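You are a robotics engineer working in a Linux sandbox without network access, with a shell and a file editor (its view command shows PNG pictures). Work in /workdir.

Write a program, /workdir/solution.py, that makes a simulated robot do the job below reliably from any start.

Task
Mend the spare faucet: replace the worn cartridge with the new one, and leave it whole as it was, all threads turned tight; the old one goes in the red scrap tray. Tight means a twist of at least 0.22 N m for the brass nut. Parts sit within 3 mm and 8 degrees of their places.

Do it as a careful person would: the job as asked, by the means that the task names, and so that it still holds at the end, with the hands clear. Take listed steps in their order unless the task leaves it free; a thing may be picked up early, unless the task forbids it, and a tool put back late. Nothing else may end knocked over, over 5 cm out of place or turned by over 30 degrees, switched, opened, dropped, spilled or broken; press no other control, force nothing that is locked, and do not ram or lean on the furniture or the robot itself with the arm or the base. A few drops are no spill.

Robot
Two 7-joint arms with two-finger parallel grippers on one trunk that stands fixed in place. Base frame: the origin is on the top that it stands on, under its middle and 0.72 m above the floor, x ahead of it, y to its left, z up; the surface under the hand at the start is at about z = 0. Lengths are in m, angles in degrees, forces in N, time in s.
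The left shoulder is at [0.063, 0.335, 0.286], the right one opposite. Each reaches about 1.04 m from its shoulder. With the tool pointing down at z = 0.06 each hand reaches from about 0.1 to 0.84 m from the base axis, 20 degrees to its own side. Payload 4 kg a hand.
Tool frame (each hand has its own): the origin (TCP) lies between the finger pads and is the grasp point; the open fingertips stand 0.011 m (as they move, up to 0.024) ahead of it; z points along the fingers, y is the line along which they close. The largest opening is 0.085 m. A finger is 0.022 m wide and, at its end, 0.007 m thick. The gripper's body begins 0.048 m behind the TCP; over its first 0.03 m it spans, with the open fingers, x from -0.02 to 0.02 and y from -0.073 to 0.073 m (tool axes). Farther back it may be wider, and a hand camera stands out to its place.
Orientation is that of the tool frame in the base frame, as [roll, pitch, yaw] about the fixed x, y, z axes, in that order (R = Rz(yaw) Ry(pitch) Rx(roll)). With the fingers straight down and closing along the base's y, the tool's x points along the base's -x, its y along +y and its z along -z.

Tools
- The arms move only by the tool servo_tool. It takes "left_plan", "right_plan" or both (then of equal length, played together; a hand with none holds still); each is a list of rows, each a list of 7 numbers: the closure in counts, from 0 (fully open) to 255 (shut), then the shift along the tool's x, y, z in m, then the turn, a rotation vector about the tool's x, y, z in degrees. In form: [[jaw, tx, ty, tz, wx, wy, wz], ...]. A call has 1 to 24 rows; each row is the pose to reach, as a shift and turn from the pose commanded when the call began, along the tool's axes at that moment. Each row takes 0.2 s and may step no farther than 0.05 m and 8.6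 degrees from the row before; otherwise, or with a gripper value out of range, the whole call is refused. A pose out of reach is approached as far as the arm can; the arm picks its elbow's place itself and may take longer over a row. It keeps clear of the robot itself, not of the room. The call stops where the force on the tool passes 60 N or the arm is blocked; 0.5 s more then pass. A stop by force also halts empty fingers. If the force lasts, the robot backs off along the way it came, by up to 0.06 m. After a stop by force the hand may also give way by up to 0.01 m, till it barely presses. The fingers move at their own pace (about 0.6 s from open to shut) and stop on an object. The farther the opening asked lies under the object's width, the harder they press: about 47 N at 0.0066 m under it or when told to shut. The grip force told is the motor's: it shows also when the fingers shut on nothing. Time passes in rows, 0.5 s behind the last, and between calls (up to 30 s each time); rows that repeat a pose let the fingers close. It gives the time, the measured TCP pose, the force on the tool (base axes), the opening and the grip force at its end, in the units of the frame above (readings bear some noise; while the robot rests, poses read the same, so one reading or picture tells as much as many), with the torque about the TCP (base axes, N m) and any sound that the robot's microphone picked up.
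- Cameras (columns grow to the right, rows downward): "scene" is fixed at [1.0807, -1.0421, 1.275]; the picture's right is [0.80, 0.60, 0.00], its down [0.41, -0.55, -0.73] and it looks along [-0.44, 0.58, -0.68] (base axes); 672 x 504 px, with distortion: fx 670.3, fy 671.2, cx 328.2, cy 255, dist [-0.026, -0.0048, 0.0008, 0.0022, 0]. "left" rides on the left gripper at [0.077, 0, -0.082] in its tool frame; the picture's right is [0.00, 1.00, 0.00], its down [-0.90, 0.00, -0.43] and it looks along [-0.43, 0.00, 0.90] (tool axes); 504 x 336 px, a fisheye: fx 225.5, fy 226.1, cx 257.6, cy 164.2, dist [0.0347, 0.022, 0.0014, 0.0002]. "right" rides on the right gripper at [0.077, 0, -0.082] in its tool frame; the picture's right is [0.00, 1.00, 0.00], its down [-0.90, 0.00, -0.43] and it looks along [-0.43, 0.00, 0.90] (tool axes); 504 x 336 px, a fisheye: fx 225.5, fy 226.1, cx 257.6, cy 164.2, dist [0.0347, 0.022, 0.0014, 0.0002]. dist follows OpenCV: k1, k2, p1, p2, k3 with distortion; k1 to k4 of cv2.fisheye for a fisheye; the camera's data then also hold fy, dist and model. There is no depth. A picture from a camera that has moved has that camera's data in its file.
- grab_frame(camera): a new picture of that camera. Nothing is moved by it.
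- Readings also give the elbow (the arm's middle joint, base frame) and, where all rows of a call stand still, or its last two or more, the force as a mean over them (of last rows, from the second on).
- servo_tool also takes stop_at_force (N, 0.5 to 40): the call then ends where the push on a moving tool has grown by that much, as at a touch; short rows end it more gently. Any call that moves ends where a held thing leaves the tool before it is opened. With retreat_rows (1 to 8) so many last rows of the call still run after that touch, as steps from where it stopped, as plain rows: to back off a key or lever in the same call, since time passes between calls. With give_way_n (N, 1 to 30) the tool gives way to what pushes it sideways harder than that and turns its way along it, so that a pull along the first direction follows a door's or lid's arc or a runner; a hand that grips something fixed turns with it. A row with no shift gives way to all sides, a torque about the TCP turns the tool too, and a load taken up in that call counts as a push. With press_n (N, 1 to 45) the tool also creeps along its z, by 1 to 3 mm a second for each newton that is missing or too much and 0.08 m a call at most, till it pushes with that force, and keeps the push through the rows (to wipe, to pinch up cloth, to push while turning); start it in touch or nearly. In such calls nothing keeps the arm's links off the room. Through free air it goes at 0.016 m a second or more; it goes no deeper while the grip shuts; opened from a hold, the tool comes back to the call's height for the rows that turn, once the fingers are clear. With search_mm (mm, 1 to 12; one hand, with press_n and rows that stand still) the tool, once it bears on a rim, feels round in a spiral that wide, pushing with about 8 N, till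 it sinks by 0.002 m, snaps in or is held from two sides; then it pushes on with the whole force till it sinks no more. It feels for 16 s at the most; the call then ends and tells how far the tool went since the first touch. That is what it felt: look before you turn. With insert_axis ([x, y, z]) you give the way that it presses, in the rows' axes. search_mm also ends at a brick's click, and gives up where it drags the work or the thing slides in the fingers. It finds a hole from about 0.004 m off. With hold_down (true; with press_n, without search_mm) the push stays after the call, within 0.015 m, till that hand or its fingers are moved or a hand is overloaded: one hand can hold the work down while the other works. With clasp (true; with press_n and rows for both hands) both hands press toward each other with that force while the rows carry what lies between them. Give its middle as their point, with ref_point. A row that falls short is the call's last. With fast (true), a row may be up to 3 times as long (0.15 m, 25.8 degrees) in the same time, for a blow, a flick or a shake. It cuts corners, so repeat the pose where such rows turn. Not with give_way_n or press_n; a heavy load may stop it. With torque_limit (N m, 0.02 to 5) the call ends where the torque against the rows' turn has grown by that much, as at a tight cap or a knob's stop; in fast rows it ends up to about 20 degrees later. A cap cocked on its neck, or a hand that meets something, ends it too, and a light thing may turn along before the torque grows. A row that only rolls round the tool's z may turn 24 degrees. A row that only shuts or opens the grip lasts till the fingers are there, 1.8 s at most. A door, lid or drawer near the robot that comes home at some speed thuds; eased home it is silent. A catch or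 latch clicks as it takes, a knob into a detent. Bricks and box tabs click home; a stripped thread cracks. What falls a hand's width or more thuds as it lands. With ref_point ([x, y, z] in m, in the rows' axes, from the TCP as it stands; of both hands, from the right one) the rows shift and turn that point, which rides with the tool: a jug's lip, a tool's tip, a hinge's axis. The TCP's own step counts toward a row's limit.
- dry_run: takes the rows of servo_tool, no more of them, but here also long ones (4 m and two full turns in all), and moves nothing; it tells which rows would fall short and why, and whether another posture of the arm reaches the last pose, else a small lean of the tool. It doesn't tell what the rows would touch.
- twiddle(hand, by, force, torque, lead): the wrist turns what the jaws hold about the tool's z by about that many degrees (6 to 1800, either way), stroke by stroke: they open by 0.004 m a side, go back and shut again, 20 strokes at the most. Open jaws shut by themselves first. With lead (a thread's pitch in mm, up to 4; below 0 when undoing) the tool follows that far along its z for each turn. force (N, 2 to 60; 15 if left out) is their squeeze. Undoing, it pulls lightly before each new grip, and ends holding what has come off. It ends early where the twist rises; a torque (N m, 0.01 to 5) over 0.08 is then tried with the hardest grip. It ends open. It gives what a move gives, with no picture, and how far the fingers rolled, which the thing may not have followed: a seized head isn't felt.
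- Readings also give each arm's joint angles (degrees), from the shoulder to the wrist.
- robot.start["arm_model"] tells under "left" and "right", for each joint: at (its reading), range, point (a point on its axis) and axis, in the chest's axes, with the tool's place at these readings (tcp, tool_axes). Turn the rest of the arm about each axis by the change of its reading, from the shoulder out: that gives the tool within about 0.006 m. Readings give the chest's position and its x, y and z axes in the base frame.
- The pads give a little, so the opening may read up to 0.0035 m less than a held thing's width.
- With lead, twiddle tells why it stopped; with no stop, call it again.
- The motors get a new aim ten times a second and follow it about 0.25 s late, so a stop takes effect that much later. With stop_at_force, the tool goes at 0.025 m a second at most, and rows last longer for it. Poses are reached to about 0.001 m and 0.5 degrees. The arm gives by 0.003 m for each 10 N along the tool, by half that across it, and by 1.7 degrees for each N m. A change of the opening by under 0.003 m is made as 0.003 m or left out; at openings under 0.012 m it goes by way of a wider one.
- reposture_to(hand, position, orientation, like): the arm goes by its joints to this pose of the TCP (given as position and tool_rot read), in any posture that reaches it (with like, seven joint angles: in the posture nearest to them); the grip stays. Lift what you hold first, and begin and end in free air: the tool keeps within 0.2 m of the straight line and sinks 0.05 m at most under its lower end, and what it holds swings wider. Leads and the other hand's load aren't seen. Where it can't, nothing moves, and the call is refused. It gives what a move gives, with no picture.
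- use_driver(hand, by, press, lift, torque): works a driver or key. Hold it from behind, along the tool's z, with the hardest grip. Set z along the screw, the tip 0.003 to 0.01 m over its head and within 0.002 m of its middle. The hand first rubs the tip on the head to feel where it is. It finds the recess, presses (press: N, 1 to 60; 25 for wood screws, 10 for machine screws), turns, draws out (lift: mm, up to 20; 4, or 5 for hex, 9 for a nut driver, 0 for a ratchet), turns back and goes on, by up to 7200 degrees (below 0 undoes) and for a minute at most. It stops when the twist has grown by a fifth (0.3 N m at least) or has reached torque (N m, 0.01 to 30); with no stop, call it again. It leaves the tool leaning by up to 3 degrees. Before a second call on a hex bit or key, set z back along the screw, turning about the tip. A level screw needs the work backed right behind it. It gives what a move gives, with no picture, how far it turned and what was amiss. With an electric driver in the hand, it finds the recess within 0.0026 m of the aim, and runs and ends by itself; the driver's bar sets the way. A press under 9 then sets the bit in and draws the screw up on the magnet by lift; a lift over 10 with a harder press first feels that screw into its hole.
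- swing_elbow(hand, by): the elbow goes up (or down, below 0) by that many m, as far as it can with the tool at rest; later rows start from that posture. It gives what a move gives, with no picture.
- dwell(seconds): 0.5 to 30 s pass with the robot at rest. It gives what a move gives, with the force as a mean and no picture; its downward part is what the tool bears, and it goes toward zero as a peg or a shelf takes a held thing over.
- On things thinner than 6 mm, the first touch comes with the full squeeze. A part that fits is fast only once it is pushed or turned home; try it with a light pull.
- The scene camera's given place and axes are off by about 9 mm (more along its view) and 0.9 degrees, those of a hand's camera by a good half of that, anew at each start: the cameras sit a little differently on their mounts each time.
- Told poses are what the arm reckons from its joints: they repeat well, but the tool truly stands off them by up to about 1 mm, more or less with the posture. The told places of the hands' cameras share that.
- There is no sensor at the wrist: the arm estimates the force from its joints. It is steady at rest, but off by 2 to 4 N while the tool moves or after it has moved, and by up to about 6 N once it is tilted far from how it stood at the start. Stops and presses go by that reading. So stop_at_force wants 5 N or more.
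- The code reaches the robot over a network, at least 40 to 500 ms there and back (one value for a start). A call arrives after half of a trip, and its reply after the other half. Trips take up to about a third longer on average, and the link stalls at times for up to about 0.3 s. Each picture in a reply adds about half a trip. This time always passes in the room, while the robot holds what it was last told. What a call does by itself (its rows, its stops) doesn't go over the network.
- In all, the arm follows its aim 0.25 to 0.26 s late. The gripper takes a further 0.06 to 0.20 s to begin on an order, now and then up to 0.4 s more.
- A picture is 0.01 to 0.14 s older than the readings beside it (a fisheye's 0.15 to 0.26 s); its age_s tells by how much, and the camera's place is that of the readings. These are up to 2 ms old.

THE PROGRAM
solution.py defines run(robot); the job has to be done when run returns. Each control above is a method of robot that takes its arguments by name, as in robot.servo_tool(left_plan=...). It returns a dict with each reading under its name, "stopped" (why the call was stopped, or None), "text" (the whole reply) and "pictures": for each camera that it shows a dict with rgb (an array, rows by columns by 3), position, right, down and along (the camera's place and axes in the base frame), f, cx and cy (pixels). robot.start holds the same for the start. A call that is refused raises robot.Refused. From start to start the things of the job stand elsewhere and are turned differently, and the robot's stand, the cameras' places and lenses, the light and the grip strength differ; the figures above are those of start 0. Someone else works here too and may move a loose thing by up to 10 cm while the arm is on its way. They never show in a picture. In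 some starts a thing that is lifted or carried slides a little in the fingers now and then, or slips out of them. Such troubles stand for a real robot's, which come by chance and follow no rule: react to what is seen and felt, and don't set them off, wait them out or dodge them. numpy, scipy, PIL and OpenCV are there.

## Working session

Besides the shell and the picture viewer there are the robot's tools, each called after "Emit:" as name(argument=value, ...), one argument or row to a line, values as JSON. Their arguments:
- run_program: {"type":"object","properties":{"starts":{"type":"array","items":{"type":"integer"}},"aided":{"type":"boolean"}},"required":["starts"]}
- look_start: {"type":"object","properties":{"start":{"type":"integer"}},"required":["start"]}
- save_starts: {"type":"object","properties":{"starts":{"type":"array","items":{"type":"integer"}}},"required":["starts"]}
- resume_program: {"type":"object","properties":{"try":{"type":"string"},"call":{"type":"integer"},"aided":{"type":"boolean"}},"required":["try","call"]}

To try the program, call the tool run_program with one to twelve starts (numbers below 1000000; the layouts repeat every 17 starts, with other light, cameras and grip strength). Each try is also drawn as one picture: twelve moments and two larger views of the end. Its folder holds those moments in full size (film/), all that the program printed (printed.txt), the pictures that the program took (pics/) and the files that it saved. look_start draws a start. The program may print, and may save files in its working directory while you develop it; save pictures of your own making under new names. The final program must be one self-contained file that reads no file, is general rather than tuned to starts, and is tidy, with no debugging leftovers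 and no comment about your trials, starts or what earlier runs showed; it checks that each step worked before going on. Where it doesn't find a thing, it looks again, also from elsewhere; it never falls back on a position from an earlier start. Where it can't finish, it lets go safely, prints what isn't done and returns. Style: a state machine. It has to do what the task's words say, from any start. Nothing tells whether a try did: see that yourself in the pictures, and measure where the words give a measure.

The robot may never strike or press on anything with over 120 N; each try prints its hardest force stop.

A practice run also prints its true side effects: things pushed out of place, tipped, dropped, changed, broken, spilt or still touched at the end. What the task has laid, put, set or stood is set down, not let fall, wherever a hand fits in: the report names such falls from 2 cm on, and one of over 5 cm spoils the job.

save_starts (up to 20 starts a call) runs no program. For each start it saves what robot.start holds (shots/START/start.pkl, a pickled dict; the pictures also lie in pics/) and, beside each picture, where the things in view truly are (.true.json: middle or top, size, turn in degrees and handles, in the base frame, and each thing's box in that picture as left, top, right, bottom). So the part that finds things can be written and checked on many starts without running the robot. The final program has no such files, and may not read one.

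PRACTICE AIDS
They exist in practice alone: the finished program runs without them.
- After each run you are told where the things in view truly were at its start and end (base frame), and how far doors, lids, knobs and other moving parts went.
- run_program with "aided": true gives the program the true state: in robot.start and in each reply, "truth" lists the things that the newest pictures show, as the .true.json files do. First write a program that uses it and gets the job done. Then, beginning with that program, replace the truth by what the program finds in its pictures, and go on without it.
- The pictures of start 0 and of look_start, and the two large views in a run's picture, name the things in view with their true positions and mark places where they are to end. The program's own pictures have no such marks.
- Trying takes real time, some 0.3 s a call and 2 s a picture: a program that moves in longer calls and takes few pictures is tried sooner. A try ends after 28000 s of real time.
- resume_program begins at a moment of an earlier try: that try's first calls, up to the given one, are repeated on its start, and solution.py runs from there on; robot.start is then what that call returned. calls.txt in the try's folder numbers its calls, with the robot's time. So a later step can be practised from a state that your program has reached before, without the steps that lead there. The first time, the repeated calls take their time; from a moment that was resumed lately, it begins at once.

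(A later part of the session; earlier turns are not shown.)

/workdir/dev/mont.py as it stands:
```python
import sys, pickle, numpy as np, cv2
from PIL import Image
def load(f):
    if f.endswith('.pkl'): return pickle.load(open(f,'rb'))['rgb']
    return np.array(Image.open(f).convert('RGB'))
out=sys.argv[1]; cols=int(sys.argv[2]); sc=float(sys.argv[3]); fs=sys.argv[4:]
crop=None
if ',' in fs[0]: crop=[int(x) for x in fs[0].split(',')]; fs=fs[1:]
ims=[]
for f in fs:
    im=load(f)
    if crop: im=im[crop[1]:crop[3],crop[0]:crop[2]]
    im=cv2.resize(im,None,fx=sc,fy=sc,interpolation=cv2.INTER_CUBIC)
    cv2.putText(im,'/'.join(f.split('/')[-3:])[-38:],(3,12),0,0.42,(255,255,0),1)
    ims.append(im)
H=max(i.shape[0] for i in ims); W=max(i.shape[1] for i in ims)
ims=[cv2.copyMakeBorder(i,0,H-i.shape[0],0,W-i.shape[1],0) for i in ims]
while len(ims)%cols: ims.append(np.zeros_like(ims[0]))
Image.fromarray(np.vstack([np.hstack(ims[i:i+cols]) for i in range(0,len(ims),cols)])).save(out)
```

```bash
cd /workdir; head -40 runs/021_start3/printed.txt; python3 dev/mont.py /tmp/m1.png 3 1.25 runs/021_start3/{h0,h1,h2,m0,m1}.pkl
```

```text
start t 0.0 [0.3659 0.0873 0.3556] [ 180.    0. -180.] q [23.0, 11.8, -19.3, 85.0, 3.9, 83.9, 137.7] sw 7 None
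start t 0.0 [ 0.4047 -0.2184  0.3632] [ 1.8e+02  1.0e-01 -1.8e+02] q [-38.8, 26.4, -86.6, 87.4, 26.4, 90.7, 133.0] sw -39 None
like [ 41.  23.  -0.  78.   0.  79. -41.]
repo t 9.8 [0.4203 0.0194 0.2997] [1.799e+02 1.000e-01 0.000e+00] q [40.4, 23.5, -0.1, 78.0, -0.1, 78.5, -40.5] sw 2 None
repo t 15.2 [ 0.4184 -0.1935  0.4073] [179.5  38.8 -92. ] q [-22.9, 80.3, -159.7, 92.8, 64.3, 117.6, 175.3] sw -153 None
roll90 t 17.6 [0.4208 0.0205 0.3001] [-179.9   -0.3  -90. ] q [3.9, 40.1, -72.0, 76.7, 37.8, 88.7, 18.4] sw 48 None
roll-180 t 21.2 [0.4199 0.0191 0.3   ] [179.9   0.   90.2] q [80.3, 35.8, 71.9, 79.7, -33.8, 88.0, -101.1] sw -42 None
roll90 t 23.6 [0.42   0.0202 0.3   ] [-1.797e+02 -1.000e-01 -4.000e-01] q [40.4, 23.4, -0.4, 78.0, 0.5, 78.6, -40.5] sw 2 None
like [-14.  -2.  -0.  82.  -0. 100.  14.]
mast t 31.4 [ 0.1536 -0.0998  0.2721] [179.9  32.3 -28.1] q [15.2, 91.6, -156.7, 119.8, 46.7, 112.0, 175.3] sw -152 None
mast t 32.9 [ 0.1602 -0.09    0.2759] [179.9  32.5 -25.4] q [20.2, 93.3, -159.9, 116.8, 47.6, 117.3, 175.3] sw -157 None
like [18. 13.  0. 74. -0. 93.  2.]
repo t 43.0 [ 0.4504 -0.2004  0.4005] [ 1.80e+02 -1.00e-01  2.01e+01] q [17.2, 13.3, -1.4, 74.0, 0.3, 92.6, 1.7] sw -2 None
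roll+140 t 45.9 [ 0.45   -0.2003  0.4004] [-1.799e+02  1.000e-01 -1.203e+02] q [65.9, 22.5, 74.5, 75.8, -21.9, 97.1, -115.8] sw 32 None
roll-280 t 51.0 [ 0.45   -0.2002  0.3997] [179.9   0.2 160.4] q [-23.0, 24.7, -67.6, 72.9, 23.0, 96.4, 120.6] sw -33 None
roll+140 t 53.8 [ 0.4501 -0.1999  0.3994] [-179.8    0.    19.8] q [42.9, 14.2, 34.2, 75.0, -8.2, 93.2, 9.8] sw 10 None
roll+140 t 56.9 [ 0.4501 -0.2005  0.4003] [-179.9    0.2 -120.1] q [64.7, 21.3, 71.4, 75.8, -20.4, 96.5, -117.1] sw 30 None
roll-280 t 62.0 [ 0.4499 -0.1998  0.4   ] [-180.     0.2  160.3] q [-22.0, 24.0, -65.5, 72.7, 22.0, 96.3, 121.4] sw -32 None
roll+140 t 64.9 [ 0.4499 -0.2002  0.4   ] [-179.9    0.    19.8] q [44.3, 14.4, 36.1, 75.0, -8.5, 93.3, 10.3] sw 11 None
roll+140 t 68.1 [ 0.4498 -0.2002  0.3999] [-1.799e+02  1.000e-01 -1.201e+02] q [63.0, 20.1, 67.6, 75.7, -18.7, 95.9, -118.9] sw 27 None
roll-280 t 73.2 [ 0.4497 -0.1999  0.3999] [-1.800e+02  1.000e-01  1.604e+02] q [-21.7, 23.6, -64.5, 72.7, 21.5, 96.1, 121.9] sw -31 None
roll+140 t 76.0 [ 0.4496 -0.1994  0.4   ] [-1.799e+02  1.000e-01  1.970e+01] q [45.0, 14.5, 37.0, 75.0, -8.8, 93.5, 10.3] sw 11 None
move t 79.2 [ 0.6498 -0.0492  0.3009] [179.9   0.2 100.2] q [27.4, 57.1, 15.7, 15.1, -13.7, 108.3, 77.1] sw 7 None
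move t 82.2 [ 0.3998 -0.2511  0.1185] [ 1.798e+02 -1.000e-01  1.001e+02] q [27.0, 22.0, 18.3, 121.1, -11.1, 38.3, 99.0] sw 6 None
move t 84.6 [ 0.2    -0.12    0.1511] [ 1.8e+02 -1.0e-01  1.5e+02] q [53.5, 7.3, -2.5, 133.3, 0.3, 39.5, 93.7] sw -1 None
move t 88.6 [ 0.201  -0.1196  0.1503] [-1.799e+02 -1.000e-01  2.990e+01] q [68.9, 7.2, 14.5, 133.8, -2.9, 39.2, -22.3] sw 1 None
move t 92.0 [ 0.1999 -0.1198  0.1496] [ 1.799e+02  1.000e-01 -7.000e+01] q [78.2, 7.3, 24.8, 134.1, -5.1, 39.3, -119.6] sw 3 None
move t 94.7 [ 0.5    -0.2987  0.3008] [179.8  -0.2 -99.7] q [37.1, 23.0, 49.1, 85.8, -17.2, 79.3, -86.7] sw 21 None
move t 97.3 [ 0.6508 -0.0508  0.2998] [ 180.     0.  -100.3] q [30.2, 57.6, 38.7, 16.1, -34.0, 109.4, -120.0] sw 30 None
move t 101.3 [ 0.4496 -0.2008  0.3997] [180.   -0.4  20.3] q [33.4, 12.9, 20.4, 75.2, -4.5, 92.2, 6.6] sw 5 None
like [ 61.  22.  67.  74. -21.  96.  22.]
repo sw30 t 104.2 [ 0.4503 -0.2     0.3996] [179.8   0.2  19.9] q [60.9, 19.2, 63.3, 75.4, -17.0, 95.6, 19.4] sw 25 None
move t 105.4 [ 0.4496 -0.1999  0.3499] [-179.8    0.    20. ] q [61.6, 19.3, 61.9, 84.4, -17.2, 86.4, 20.0] sw 23 None
move t 107.0 [ 0.5497 -0.2001  0.3505] [-179.7    0.    19.9] q [43.6, 33.7, 58.0, 64.3, -28.5, 95.6, 26.4] sw 35 None
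like [-24.  22. -67.  74.  21.  96. -19.]
repo sw-30 t 113.2 [ 0.4497 -0.1999  0.4002] [179.8   0.2  20.1] q [-20.4, 23.0, -62.0, 72.5, 20.4, 96.0, -17.3] sw -30 None
move t 114.4 [ 0.4507 -0.2006  0.3494] [-179.7    0.    20.2] q [-22.3, 23.5, -61.1, 81.6, 20.2, 86.7, -17.7] sw -28 None
move t 116.0 [ 0.55   -0.1994  0.3502] [ 1.798e+02 -1.000e-01  1.970e+01] q [-11.0, 36.1, -55.0, 61.6, 29.2, 95.1, -15.7] sw -38 None
time_s: 116.0
left_position: [0.3502, 0.4001, 0.4498]
```

View /tmp/m1.png

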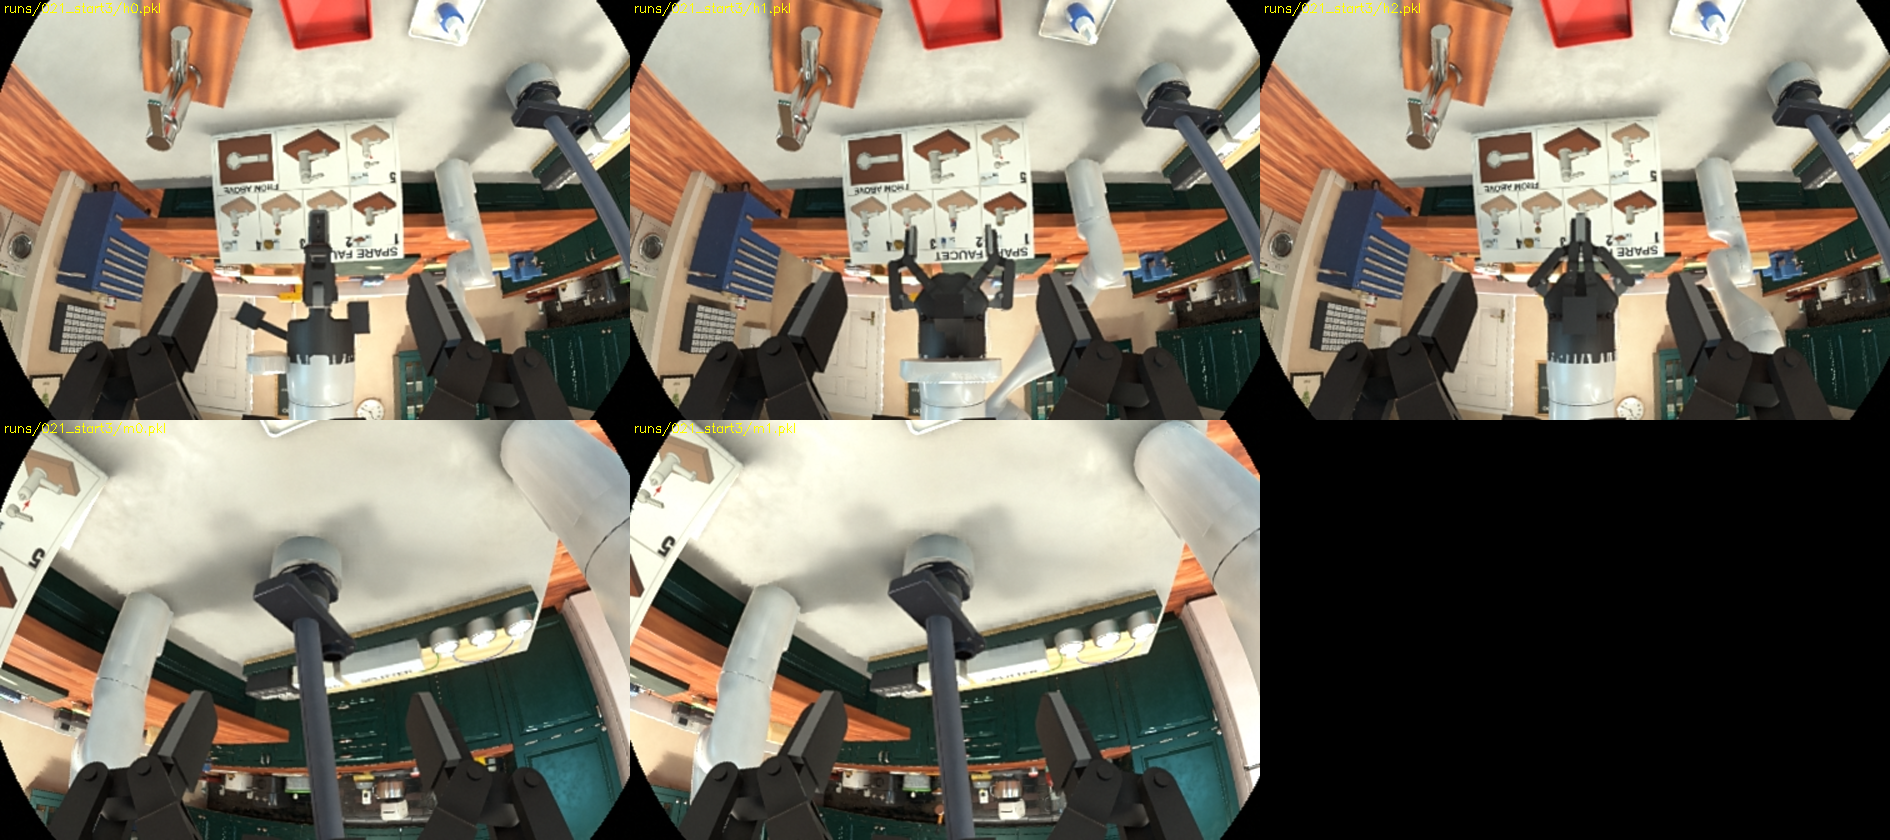

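```bash
cd /workdir; python3 - <<'E'
import pickle,json
s=pickle.load(open('shots/3/start.pkl','rb'))
print(s.keys())
print(json.dumps(s['arm_model'],default=str)[:3000])
E
cat runs/021_start3/calls.txt | cut -c1-200 | head -50
```

```text
dict_keys(['stopped', 'text', 'time_s', 'left_position', 'left_tool_rot', 'left_wrist_force', 'left_moment', 'left_grip_width', 'left_finger_force', 'left_joint angles', 'left_elbow', 'right_position', 'right_tool_rot', 'right_wrist_force', 'right_moment', 'right_grip_width', 'right_finger_force', 'right_joint angles', 'right_elbow', 'chest position', 'chest axes', 'pictures', 'arm_model'])
{"left": {"at": [23.0, 11.76, -19.29, 85.02, 3.88, 83.87, 137.67], "range": [[-175.0, 175.0], [-126.0, 126.0], [-175.0, 175.0], [2.0, 145.0], [-175.0, 175.0], [-117.0, 117.0], [-175.0, 175.0]], "point": [[0.06, 0.33, -0.1283], [0.0621, 0.3349, 0.0], [0.1041, 0.3241, 0.206], [0.1393, 0.3026, 0.4124], [0.2882, 0.1583, 0.3906], [0.366, 0.0873, 0.3793], [0.3659, 0.0871, 0.2119]], "axis": [[0.0, 0.0, -1.0], [0.3907, 0.9205, 0.0], [0.1876, -0.0796, 0.979], [0.6665, 0.7425, -0.0673], [0.7351, -0.6695, -0.1066], [0.6733, 0.7393, 0.0], [0.0001, -0.0002, -1.0]], "slides": [false, false, false, false, false, false, false], "tcp": [0.3659, 0.0871, 0.0698], "tool_axes": [[-1.0, -0.0001, -0.0001], [-0.0001, 1.0, -0.0002], [0.0001, -0.0002, -1.0]]}, "right": {"at": [-38.79, 26.42, -86.58, 87.4, 26.41, 90.75, 133.03], "range": [[-175.0, 175.0], [-126.0, 126.0], [-175.0, 175.0], [2.0, 145.0], [-175.0, 175.0], [-117.0, 117.0], [-175.0, 175.0]], "point": [[0.06, -0.33, -0.1283], [0.0566, -0.3342, 0.0], [0.1256, -0.3978, 0.1884], [0.1944, -0.4526, 0.3797], [0.3323, -0.2963, 0.3854], [0.4044, -0.2187, 0.3869], [0.4045, -0.2186, 0.2195]], "axis": [[0.0, 0.0, 1.0], [0.6264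, 0.7795, 0.0], [-0.3468, 0.2787, -0.8956], [-0.6594, 0.6066, 0.4441], [-0.682, -0.7312, -0.0141], [-0.7313, 0.6821, -0.0006], [-0.0012, -0.0003, 1.0]], "slides": [false, false, false, false, false, false, false], "tcp": [0.4047, -0.2185, 0.0774], "tool_axes": [[-1.0, -0.0003, -0.0012], [-0.0003, 1.0, 0.0003], [0.0012, 0.0003, -1.0]]}}
1 9.8 s reposture_to
2 11.4 s servo_tool
3 13.0 s servo_tool
4 15.2 s servo_tool
5 15.5 s grab_frame
6 17.6 s servo_tool
7 17.9 s grab_frame
8 21.2 s servo_tool
9 21.5 s grab_frame
10 23.6 s servo_tool
11 25.2 s servo_tool
12 28.9 s reposture_to
13 31.4 s servo_tool
14 31.7 s grab_frame
15 32.9 s servo_tool
16 33.2 s grab_frame
17 43.0 s reposture_to
18 45.9 s servo_tool
19 51.0 s servo_tool
20 53.8 s servo_tool
21 56.9 s servo_tool
22 62.0 s servo_tool
23 64.9 s servo_tool
24 68.1 s servo_tool
25 73.2 s servo_tool
26 76.0 s servo_tool
27 79.2 s servo_tool
28 82.2 s servo_tool
29 84.6 s servo_tool
30 88.6 s servo_tool
31 92.0 s servo_tool
32 94.7 s servo_tool
33 97.3 s servo_tool
34 101.3 s servo_tool
35 104.2 s reposture_to
36 105.4 s servo_tool
37 107.0 s servo_tool
38 113.2 s reposture_to
39 114.4 s servo_tool
40 116.0 s servo_tool
```

```bash
cd /workdir; cat > /tmp/servo_fit.py <<'E'
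import pickle,re,numpy as np
from scipy.spatial.transform import Rotation as Rot
exec(open('dev/base.py').read()); exec(open('dev/kin.py').read())
s=pickle.load(open('shots/3/start.pkl','rb'))
def fk(h,q):
    m=s['arm_model'][h]; R=np.eye(3); t=np.array([0,0,0.2858]); P=[];A=[]
    for i in range(7):
        a=np.array(m['axis'][i]); a/=np.linalg.norm(a); p=np.array(m['point'][i])
        P.append(R@p+t); A.append(R@a)
        Ri=Rot.from_rotvec(a*np.radians(q[i]-m['at'][i])).as_matrix()
        t=t+R@(p-Ri@p); R=R@Ri
    return R@m['tcp']+t, R@np.array(m['tool_axes']).T, np.array(P),np.array(A)
L=[]
for l in open('runs/021_start3/printed.txt'):
    m=re.match(r'(.*) t ([\d.]+) .* q (\[.*\]) sw',l)
    if m: L.append((m[1],np.array(eval(m[3]))))
def sim(h,q,q1,roll=None,w=np.ones(7),k=0,n=24):
    p0,R0,_,_=fk(h,q); p1,R1,_,_=fk(h,q1)
    rv=Rot.from_matrix(R0.T@R1).as_rotvec() if roll is None else np.array([0,0,np.radians(roll)])
    q=q.copy()
    for i in range(1,n+1):
        pt=p0+(p1-p0)*i/n; Rt=R0@Rot.from_rotvec(rv*i/n).as_matrix()
        for _ in range(2):
            p,R,P,A=fk(h,q); J=np.r_[np.cross(A,p-P).T,A.T]
            e=np.r_[pt-p,Rot.from_matrix(Rt@R.T).as_rotvec()]
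            Jp=w[:,None]*np.linalg.pinv(J*w)
            q+=np.degrees(Jp@e)
    return q
for i in range(4,len(L)):
    tag=L[i][0]
    if not(tag.startswith('roll') or tag=='move'): continue
    h='left' if i<7 else 'right'; prev=L[2][1] if i==4 else L[i-1][1]
    roll=float(tag[4:]) if tag.startswith('roll') else None
    print(tag,sim(h,prev,L[i][1],roll).round(0),L[i][1].round(0))
E
python3 /tmp/servo_fit.py
```

```text
roll90 [ 28.  25. -19.  77.   8.  79.  43.] [  4.  40. -72.  77.  38.  89.  18.]
roll-180 [  23.   26.  -28.   78.   12.   79. -141.] [  80.   36.   72.   80.  -34.   88. -101.]
roll90 [ 70.  28.  49.  79. -21.  82. -22.] [ 40.  23.  -0.  78.   0.  79. -40.]
roll+140 [  31.   13.   18.   75.   -4.   93. -134.] [  66.   22.   74.   76.  -22.   97. -116.]
roll-280 [ 33.  13.  20.  75.  -4.  92. 146.] [-23.  25. -68.  73.  23.  96. 121.]
roll+140 [ -7.  16. -35.  73.   9.  93.  -7.] [43. 14. 34. 75. -8. 93. 10.]
roll+140 [  60.   18.   61.   75.  -16.   95. -121.] [  65.   21.   71.   76.  -20.   96. -117.]
roll-280 [ 32.  13.  18.  75.  -4.  93. 146.] [-22.  24. -66.  73.  22.  96. 121.]
roll+140 [ -6.  16. -34.  73.   9.  93.  -6.] [44. 14. 36. 75. -8. 93. 10.]
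roll+140 [  61.   19.   64.   75.  -17.   96. -120.] [  63.   20.   68.   76.  -19.   96. -119.]
roll-280 [ 30.  13.  16.  75.  -4.  93. 145.] [-22.  24. -64.  73.  22.  96. 122.]
roll+140 [ -5.  16. -33.  73.   9.  93.  -7.] [45. 14. 37. 75. -9. 94. 10.]
move [ 28.  57.  18.  15. -16. 108.  77.] [ 27.  57.  16.  15. -14. 108.  77.]
move [ 25.  22.  16. 121. -10.  38.  98.] [ 27.  22.  18. 121. -11.  38.  99.]
move [ 56.   7.  -0. 133.  -0.  40.  94.] [ 54.   7.  -2. 133.   0.  40.  94.]
move [ 67.   7.  13. 134.  -3.  39. -23.] [ 69.   7.  14. 134.  -3.  39. -22.]
move [  81.    7.   28.  134.   -6.   39. -119.] [  78.    7.   25.  134.   -5.   39. -120.]
move [ 36.  22.  47.  86. -16.  79. -88.] [ 37.  23.  49.  86. -17.  79. -87.]
move [  30.   58.   40.   16.  -35.  110. -120.] [  30.   58.   39.   16.  -34.  109. -120.]
move [36. 13. 23. 75. -5. 92.  7.] [33. 13. 20. 75. -4. 92.  7.]
move [ 62.  20.  63.  84. -18.  87.  20.] [ 62.  19.  62.  84. -17.  86.  20.]
move [ 43.  33.  57.  64. -28.  95.  26.] [ 44.  34.  58.  64. -28.  96.  26.]
move [-23.  24. -62.  82.  21.  87. -18.] [-22.  24. -61.  82.  20.  87. -18.]
move [-11.  36. -55.  62.  29.  95. -16.] [-11.  36. -55.  62.  29.  95. -16.]
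```

```bash
cd /workdir; python3 - <<'E'
import pickle,numpy as np
for s in list(range(19))+[21,31,34]:
    d=pickle.load(open(f'shots/{s}/start.pkl','rb'))
    print(s,d['chest position'],d['left_position'],d['left_joint angles'],'|',d['right_position'],d['right_joint angles'],d['left_tool_rot'][2],d['right_tool_rot'][2])
print({k:v for k,v in d['pictures']['left'].items() if k!='rgb'})
print({k:v for k,v in d['pictures']['scene'].items() if k!='rgb'})
E
python3 dev/mont.py /tmp/m1.png 2 2 runs/021_start3/{h0,h1,m0}.pkl runs/002_start0/leaf0.0.pkl
```

```text
0 [0.0, 0.0, 0.2858] [0.4572, 0.0503, 0.4086] [31.9, 24.9, -5.8, 56.1, 2.5, 99.1, 143.2] | [0.3737, -0.3352, 0.3901] [-107.4, -17.0, -81.1, 89.9, -16.7, 92.7, -154.1] 180.0 -180.0
1 [-0.0001, 0.0, 0.2858] [0.4537, -0.0741, 0.3597] [52.4, 37.1, 17.4, 44.9, -10.6, 99.1, 140.0] | [0.4121, -0.4718, 0.4173] [25.0, 12.8, 62.0, 77.7, -11.3, 96.0, -144.6] 180.0 -179.9
2 [0.0, 0.0001, 0.2858] [0.4598, 0.0102, 0.3957] [34.4, 29.0, -8.6, 52.1, 4.2, 99.1, 138.8] | [0.4499, -0.4205, 0.3903] [31.7, 17.0, 63.3, 79.3, -15.2, 92.7, -150.1] -180.0 -179.9
3 [0.0001, -0.0, 0.2856] [0.3659, 0.0873, 0.3556] [23.0, 11.8, -19.3, 85.0, 3.9, 83.9, 137.7] | [0.4047, -0.2184, 0.3632] [-38.8, 26.4, -86.6, 87.4, 26.4, 90.7, 133.0] -180.0 -180.0
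4 [-0.0, 0.0, 0.286] [0.4305, 0.4136, 0.3583] [9.9, 9.4, 27.7, 87.5, -4.4, 84.2, -162.0] | [0.3726, -0.051, 0.3345] [34.9, 15.4, -9.0, 83.6, 2.4, 81.3, 136.1] 179.9 180.0
5 [0.0003, 0.0, 0.2858] [0.3687, 0.0742, 0.3531] [27.1, 12.9, -16.0, 83.8, 3.6, 83.7, 136.9] | [0.3418, -0.1567, 0.4412] [26.6, 2.8, -5.1, 79.1, 0.3, 98.1, 148.4] -180.0 -180.0
6 [0.0001, 0.0001, 0.2857] [0.3709, 0.0658, 0.4017] [34.0, 13.3, -8.3, 74.1, 1.8, 92.8, 137.8] | [0.3524, -0.2952, 0.3755] [109.2, -30.0, 64.7, 97.9, 27.0, 95.3, 134.9] -179.8 180.0
7 [-0.0001, -0.0, 0.2856] [0.4276, 0.3349, 0.3828] [-46.8, 14.4, -59.7, 83.4, 12.4, 89.2, 167.8] | [0.3731, -0.0484, 0.397] [41.4, 14.7, -0.6, 72.8, 0.1, 92.5, 138.1] -180.0 -180.0
8 [-0.0001, -0.0002, 0.2858] [0.3596, 0.1094, 0.355] [18.2, 9.4, -21.6, 88.1, 3.5, 83.3, 140.1] | [0.4729, -0.2683, 0.3394] [-35.3, 29.7, -72.4, 82.0, 28.2, 88.4, 144.5] 179.9 179.9
9 [0.0, 0.0001, 0.2858] [0.3749, -0.0302, 0.444] [50.5, 24.6, 3.7, 49.7, -1.6, 105.7, 132.4] | [0.4628, -0.5338, 0.3349] [2.3, 22.3, 44.8, 78.9, -15.6, 84.9, -138.3] -180.0 180.0
10 [-0.0001, 0.0, 0.2856] [0.3604, 0.1082, 0.3551] [17.4, 9.6, -22.9, 87.8, 3.9, 83.3, 139.5] | [0.3261, -0.1879, 0.3968] [25.9, -1.7, -1.9, 91.6, 0.0, 90.0, 152.1] -180.0 179.9
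11 [0.0001, 0.0001, 0.2857] [0.3647, 0.0916, 0.4073] [29.5, 10.4, -10.7, 76.7, 1.9, 93.0, 140.2] | [0.3965, -0.2334, 0.3667] [-43.8, 26.7, -90.9, 88.7, 26.7, 91.5, 133.6] 179.9 -180.0
12 [-0.0, -0.0001, 0.2859] [0.3629, 0.0997, 0.4243] [35.4, 9.4, -2.3, 74.6, 0.5, 96.1, 142.9] | [0.4554, -0.2965, 0.3572] [-44.0, 31.1, -82.8, 82.7, 30.9, 92.6, 144.0] 179.5 180.0
13 [-0.0, 0.0002, 0.2858] [0.3585, 0.2878, 0.3384] [120.8, -41.2, 63.0, 103.1, 36.2, 97.0, 120.6] | [0.3614, -0.1047, 0.3732] [19.1, 9.7, -21.3, 84.4, 3.5, 86.6, 139.6] 179.6 179.9
14 [0.0002, -0.0, 0.286] [0.4596, -0.0112, 0.3882] [30.7, 32.4, -21.9, 49.4, 11.7, 99.9, 132.6] | [0.3851, -0.4984, 0.3715] [-1.9, 7.2, 30.0, 87.6, -3.6, 86.1, -148.0] -180.0 -180.0
15 [-0.0001, -0.0, 0.2859] [0.4601, -0.0113, 0.4031] [36.9, 31.6, -7.9, 46.2, 4.2, 102.4, 137.3] | [0.3368, -0.3132, 0.4004] [105.1, -31.6, 58.5, 95.5, 27.1, 101.0, 134.4] 179.9 179.6
16 [-0.0002, 0.0001, 0.286] [0.4597, 0.0081, 0.3597] [17.1, 34.4, -46.0, 58.4, 24.0, 95.6, 125.0] | [0.3743, -0.2677, 0.3684] [118.7, -29.4, 72.1, 95.8, 27.9, 93.5, 132.8] 179.9 179.9
17 [0.0001, -0.0001, 0.2857] [0.4583, 0.0379, 0.3648] [34.8, 25.3, -2.3, 63.3, 0.9, 91.4, 143.2] | [0.3748, -0.3352, 0.3644] [100.3, -23.5, 73.9, 97.4, 22.8, 89.4, 152.0] -180.0 -179.9
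18 [-0.0001, 0.0002, 0.2859] [0.3753, -0.0262, 0.4438] [49.4, 24.2, 2.1, 50.4, -0.9, 105.5, 132.3] | [0.3876, -0.5382, 0.4019] [-1.6, 11.1, 39.8, 78.8, -7.1, 92.6, -139.5] -180.0 -180.0
21 [0.0001, 0.0, 0.2858] [0.427, 0.337, 0.3794] [119.5, -35.3, 77.5, 87.0, 35.0, 99.6, 141.9] | [0.3737, -0.0373, 0.3372] [38.9, 16.5, -5.4, 81.4, 1.5, 82.3, 135.7] -179.9 -180.0
31 [-0.0001, 0.0, 0.286] [0.3737, -0.045, 0.444] [55.8, 26.4, 12.5, 47.0, -5.8, 107.0, 133.7] | [0.4142, -0.4442, 0.4188] [32.7, 11.9, 65.4, 78.9, -10.9, 95.9, -148.8] -180.0 180.0
34 [0.0, 0.0001, 0.286] [0.4543, 0.0711, 0.4189] [25.8, 23.4, -13.3, 57.0, 5.3, 100.1, 142.9] | [0.3731, -0.335, 0.39] [100.8, -23.6, 72.4, 93.0, 22.5, 94.3, 152.0] 180.0 -179.9
{'position': array([0.3775, 0.0704, 0.5   ]), 'right': array([2.e-04, 1.e+00, 4.e-04]), 'down': array([ 9.028e-01, -4.000e-04,  4.301e-01]), 'along': array([ 4.301e-01,  3.000e-04, -9.028e-01]), 'f': 225.5, 'cx': 257.6, 'cy': 164.2, 'fy': 226.1, 'dist': array([0.0347, 0.022 , 0.0014, 0.0002]), 'model': 'fisheye', 'age_s': 0.16}
{'position': array([-0.2759, -0.2503,  0.7079]), 'right': array([ 0.269 , -0.9631,  0.    ]), 'down': array([-0.5824, -0.1627, -0.7965]), 'along': array([ 0.7671,  0.2143, -0.6047]), 'f': 571.8, 'cx': 328.2, 'cy': 255.0, 'fy': 572.6, 'dist': array([-0.026 , -0.0048,  0.0008,  0.0022,  0.    ]), 'model': 'radial', 'age_s': 0.101}
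```

View /tmp/m1.png

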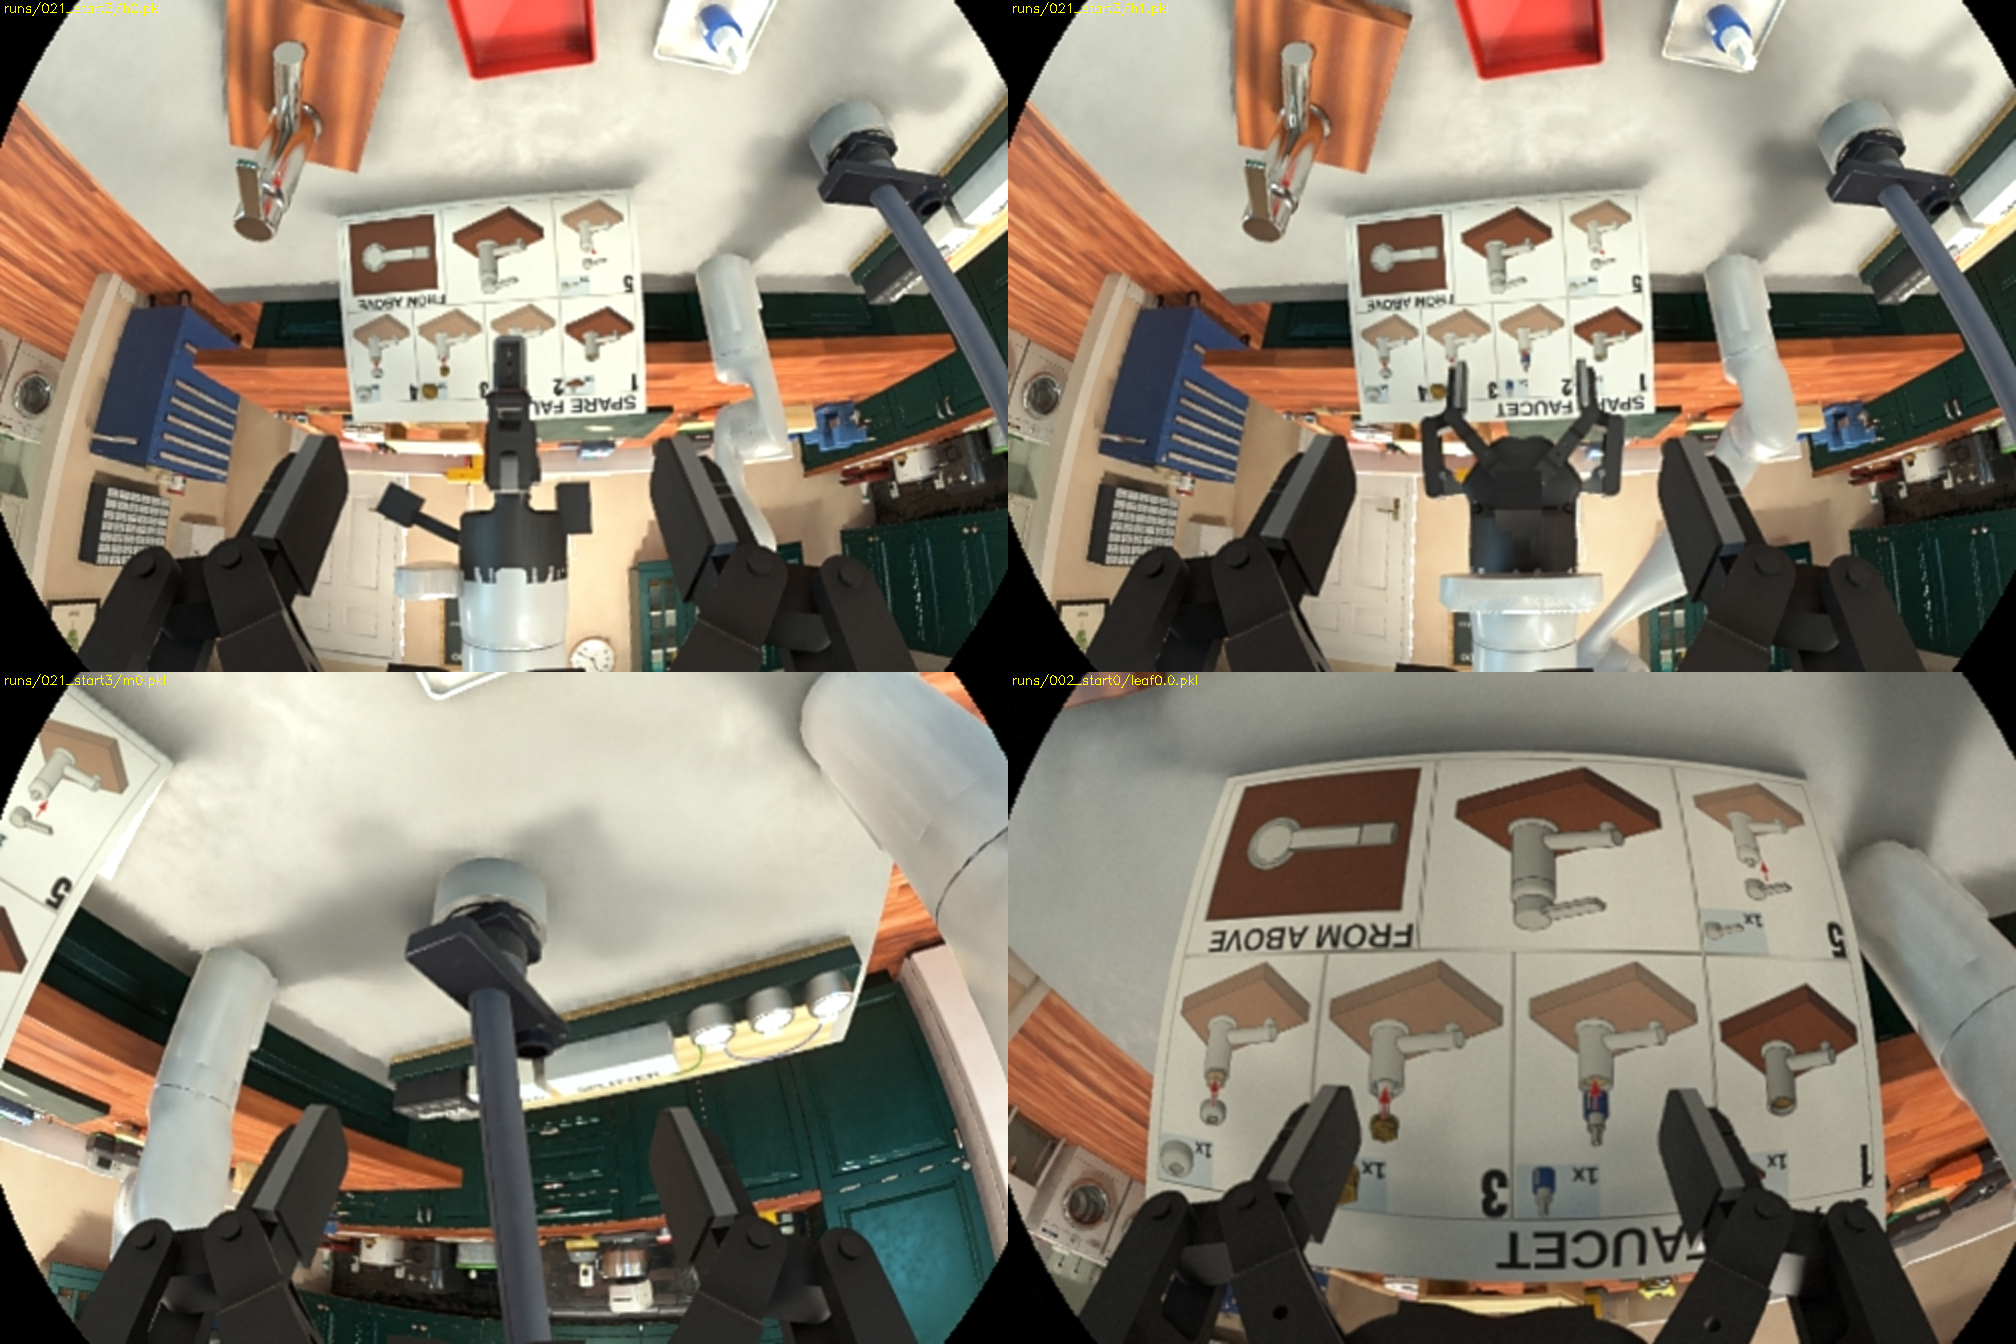

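```bash
mkdir -p /workdir/dev/src; cd /workdir; cat > dev/src/10_geometry.py <<'E'


# ---------------------------------------------------------------- geometry

UP = np.array([0.0, 0.0, 1.0])


def wrap(angle, period=360.0):
    return (angle + period / 2) % period - period / 2


def heading(vector):
    return float(np.degrees(np.arctan2(vector[1], vector[0])))


def direction(azimuth):
    a = np.radians(azimuth)
    return np.array([np.cos(a), np.sin(a), 0.0])


def flat_distance(a, b):
    return float(np.hypot(a[0] - b[0], a[1] - b[1]))


def frame(shift=(0, 0, 0), turn=(0, 0, 0)):
    """The 4 x 4 transform of a shift and a rotation vector in degrees."""
    T = np.eye(4)
    T[:3, :3] = cv2.Rodrigues(np.radians(np.asarray(turn, float)))[0]
    T[:3, 3] = shift
    return T


def standing(x, y, z=0.0, yaw=0.0):
    return frame((x, y, z), (0, 0, yaw))


def inverse(T):
    result = np.eye(4)
    result[:3, :3] = T[:3, :3].T
    result[:3, 3] = -T[:3, :3].T @ T[:3, 3]
    return result


def apply(T, points):
    return np.asarray(points) @ T[:3, :3].T + T[:3, 3]


def place_of(T):
    return T[:3, 3].copy()


def yaw_of(T):
    return heading(T[:2, 0])


def turn_of(T):
    return Rotation.from_matrix(T[:3, :3]).as_rotvec(degrees=True)


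def raised(T, height):
    return frame((0, 0, height)) @ T


def pointing_down(place, azimuth, lean=(0, 0, 0)):
    """A tool pose with the fingers down and the camera on the side of the azimuth."""
    return frame(place, lean) @ frame(turn=(0, 0, azimuth)) @ np.diag([1.0, -1.0, -1.0, 1.0])


def lean_and_azimuth(T):
    """The inverse of pointing_down."""
    axis = np.cross(UP, -T[:3, 2])
    size = np.linalg.norm(axis)
    lean = axis / max(size, 1e-9) * np.degrees(np.arctan2(size, -T[2, 2]))
    return lean, yaw_of(frame(turn=-lean) @ T)
E
cat > dev/tools.py <<'E'
import pickle,glob,json,numpy as np,cv2
from PIL import Image
from scipy.spatial.transform import Rotation
def cam(pic):
    T=np.eye(4); T[:3,:3]=np.c_[pic['right'],pic['down'],pic['along']]; T[:3,3]=pic['position']; return T
def proj(pic,P,T=None):
    T=cam(pic) if T is None else T
    c=(np.asarray(P,float)-T[:3,3])@T[:3,:3]; k=pic['dist']
    if pic['model']=='fisheye':
        r=np.hypot(c[...,0],c[...,1])+1e-12; th=np.arctan2(r,c[...,2]); t2=th*th
        s=th*(1+t2*(k[0]+t2*(k[1]+t2*(k[2]+t2*k[3]))))/r; x,y=c[...,0]*s,c[...,1]*s
    else:
        x,y=c[...,0]/c[...,2],c[...,1]/c[...,2]; r2=x*x+y*y; s=1+r2*(k[0]+r2*k[1])
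        x,y=x*s+2*k[2]*x*y+k[3]*(r2+2*x*x),y*s+k[2]*(r2+2*y*y)+2*k[3]*x*y
    return np.stack([pic['f']*x+pic['cx'],pic['fy']*y+pic['cy']],-1)
def canvas(pic,sc): return cv2.resize(np.ascontiguousarray(pic['rgb']),None,fx=sc,fy=sc,interpolation=cv2.INTER_CUBIC)
def px(uv,sc): return tuple(int(round((a+0.5)*sc-0.5)) for a in uv)
def spheres(im,pic,S,sc,col=(0,255,0)):
    for s in S:
        d=s[:3]-pic['position']; 
        if d@pic['along']<0.02: continue
        a=np.cross(d,[0.1,0.2,1]); a/=np.linalg.norm(a); b=np.cross(d,a); b/=np.linalg.norm(b)
        t=np.linspace(0,2*np.pi,24)[:,None]
        uv=proj(pic,s[:3]+s[3]*(np.cos(t)*a+np.sin(t)*b))
        cv2.polylines(im,[np.array([px(u,sc) for u in uv])],True,col,1)
def lines(im,pic,P,sc,col=(0,255,0)):
    P=np.array(P,float); Q=np.concatenate([np.linspace(a,b,12) for a,b in zip(P[:-1],P[1:])])
    cv2.polylines(im,[np.array([px(u,sc) for u in proj(pic,Q)])],False,col,1)
def sheet(ims,cols,out):
    H=max(i.shape[0] for i in ims); W=max(i.shape[1] for i in ims)
    ims=[cv2.copyMakeBorder(i,0,H-i.shape[0],0,W-i.shape[1],0) for i in ims]
    while len(ims)%cols: ims.append(np.zeros_like(ims[0]))
    Image.fromarray(np.vstack([np.hstack(ims[i:i+cols]) for i in range(0,len(ims),cols)])).save(out)
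def shot(s):
    d=pickle.load(open(f'/workdir/shots/{s}/start.pkl','rb')); tr={}
    for f in glob.glob(f'/workdir/shots/{s}/pics/*.true.json'):
        j=json.load(open(f))
        for t in (j if isinstance(j,list) else j['things']): tr[t['name']]=t
    return d,tr
E
cat > /tmp/ov.py <<'E'
exec(open('/workdir/dev/tools.py').read()); exec(open('/workdir/dev/src/10_geometry.py').read())
def hand(w):
    y=w/2; tip=0.0225-0.0115*(w/0.085)**3; k=0.036+0.022*w/0.085
    S=[]
    for s in (1,-1):
        S+=[(0,s*(y+0.002),tip-0.011,0.012),(0,s*(y+0.004),tip-0.03,0.014),(0,s*(y+0.012),tip-0.048,0.019),(0,s*k,-0.068,0.021),(0.062,s*0.026,-0.152,0.024)]
    S+=[(0,0,-0.07,0.03),(0,0,-0.11,0.042),(-0.047,0,-0.088,0.028),(0.084,0,-0.09,0.02),(0.055,0,-0.107,0.014)]+[(0,0,z,0.046) for z in (-0.15,-0.19,-0.23,-0.27)]
    return np.array(S)
def chain(a,b,r,n): return np.c_[np.linspace(a,b,n),np.full(n,r)]
MAST=np.r_[[[-0.03,0,0.03,0.05]],chain([0.02,0.0,0.10],[-0.11,0,0.10],0.035,4),chain([-0.03,0,0.10],[-0.25,0,0.9],0.025,16)]
ims=[]
for n,az,w in (('h0',0,0.085),('h1',-90,0.085),('h2',90,0.0),('m0',None,0)):
    pic=pickle.load(open(f'/workdir/runs/021_start3/{n}.pkl','rb')); im=canvas(pic,1.33)
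    if az is not None:
        S=hand(w); S[:,:3]=apply(pointing_down((0.42,0.02,0.3),az),S[:,:3]); spheres(im,pic,S,1.33)
    spheres(im,pic,MAST,1.33,(255,255,0)); ims.append(im)
for s in (1,2,9,6,10):
    d,tr=shot(s); pic=d['pictures']['scene']; im=canvas(pic,1); spheres(im,pic,MAST,1,(255,255,0))
    t=tr['faucet leaflet']; T=standing(*t['centre'][:2],0,t['yaw'])
    lines(im,pic,apply(T,[[-.21,-.0965,0],[.21,-.0965,0],[.21,0.04,.265],[-.21,0.04,.265],[-.21,-.0965,0],[-.21,.0965,0],[.21,.0965,0],[.21,-.0965,0]]),1)
    ims.append(im)
sheet(ims,3,'/tmp/m1.png')
E
python3 /tmp/ov.py
```

```text
(no output)
```

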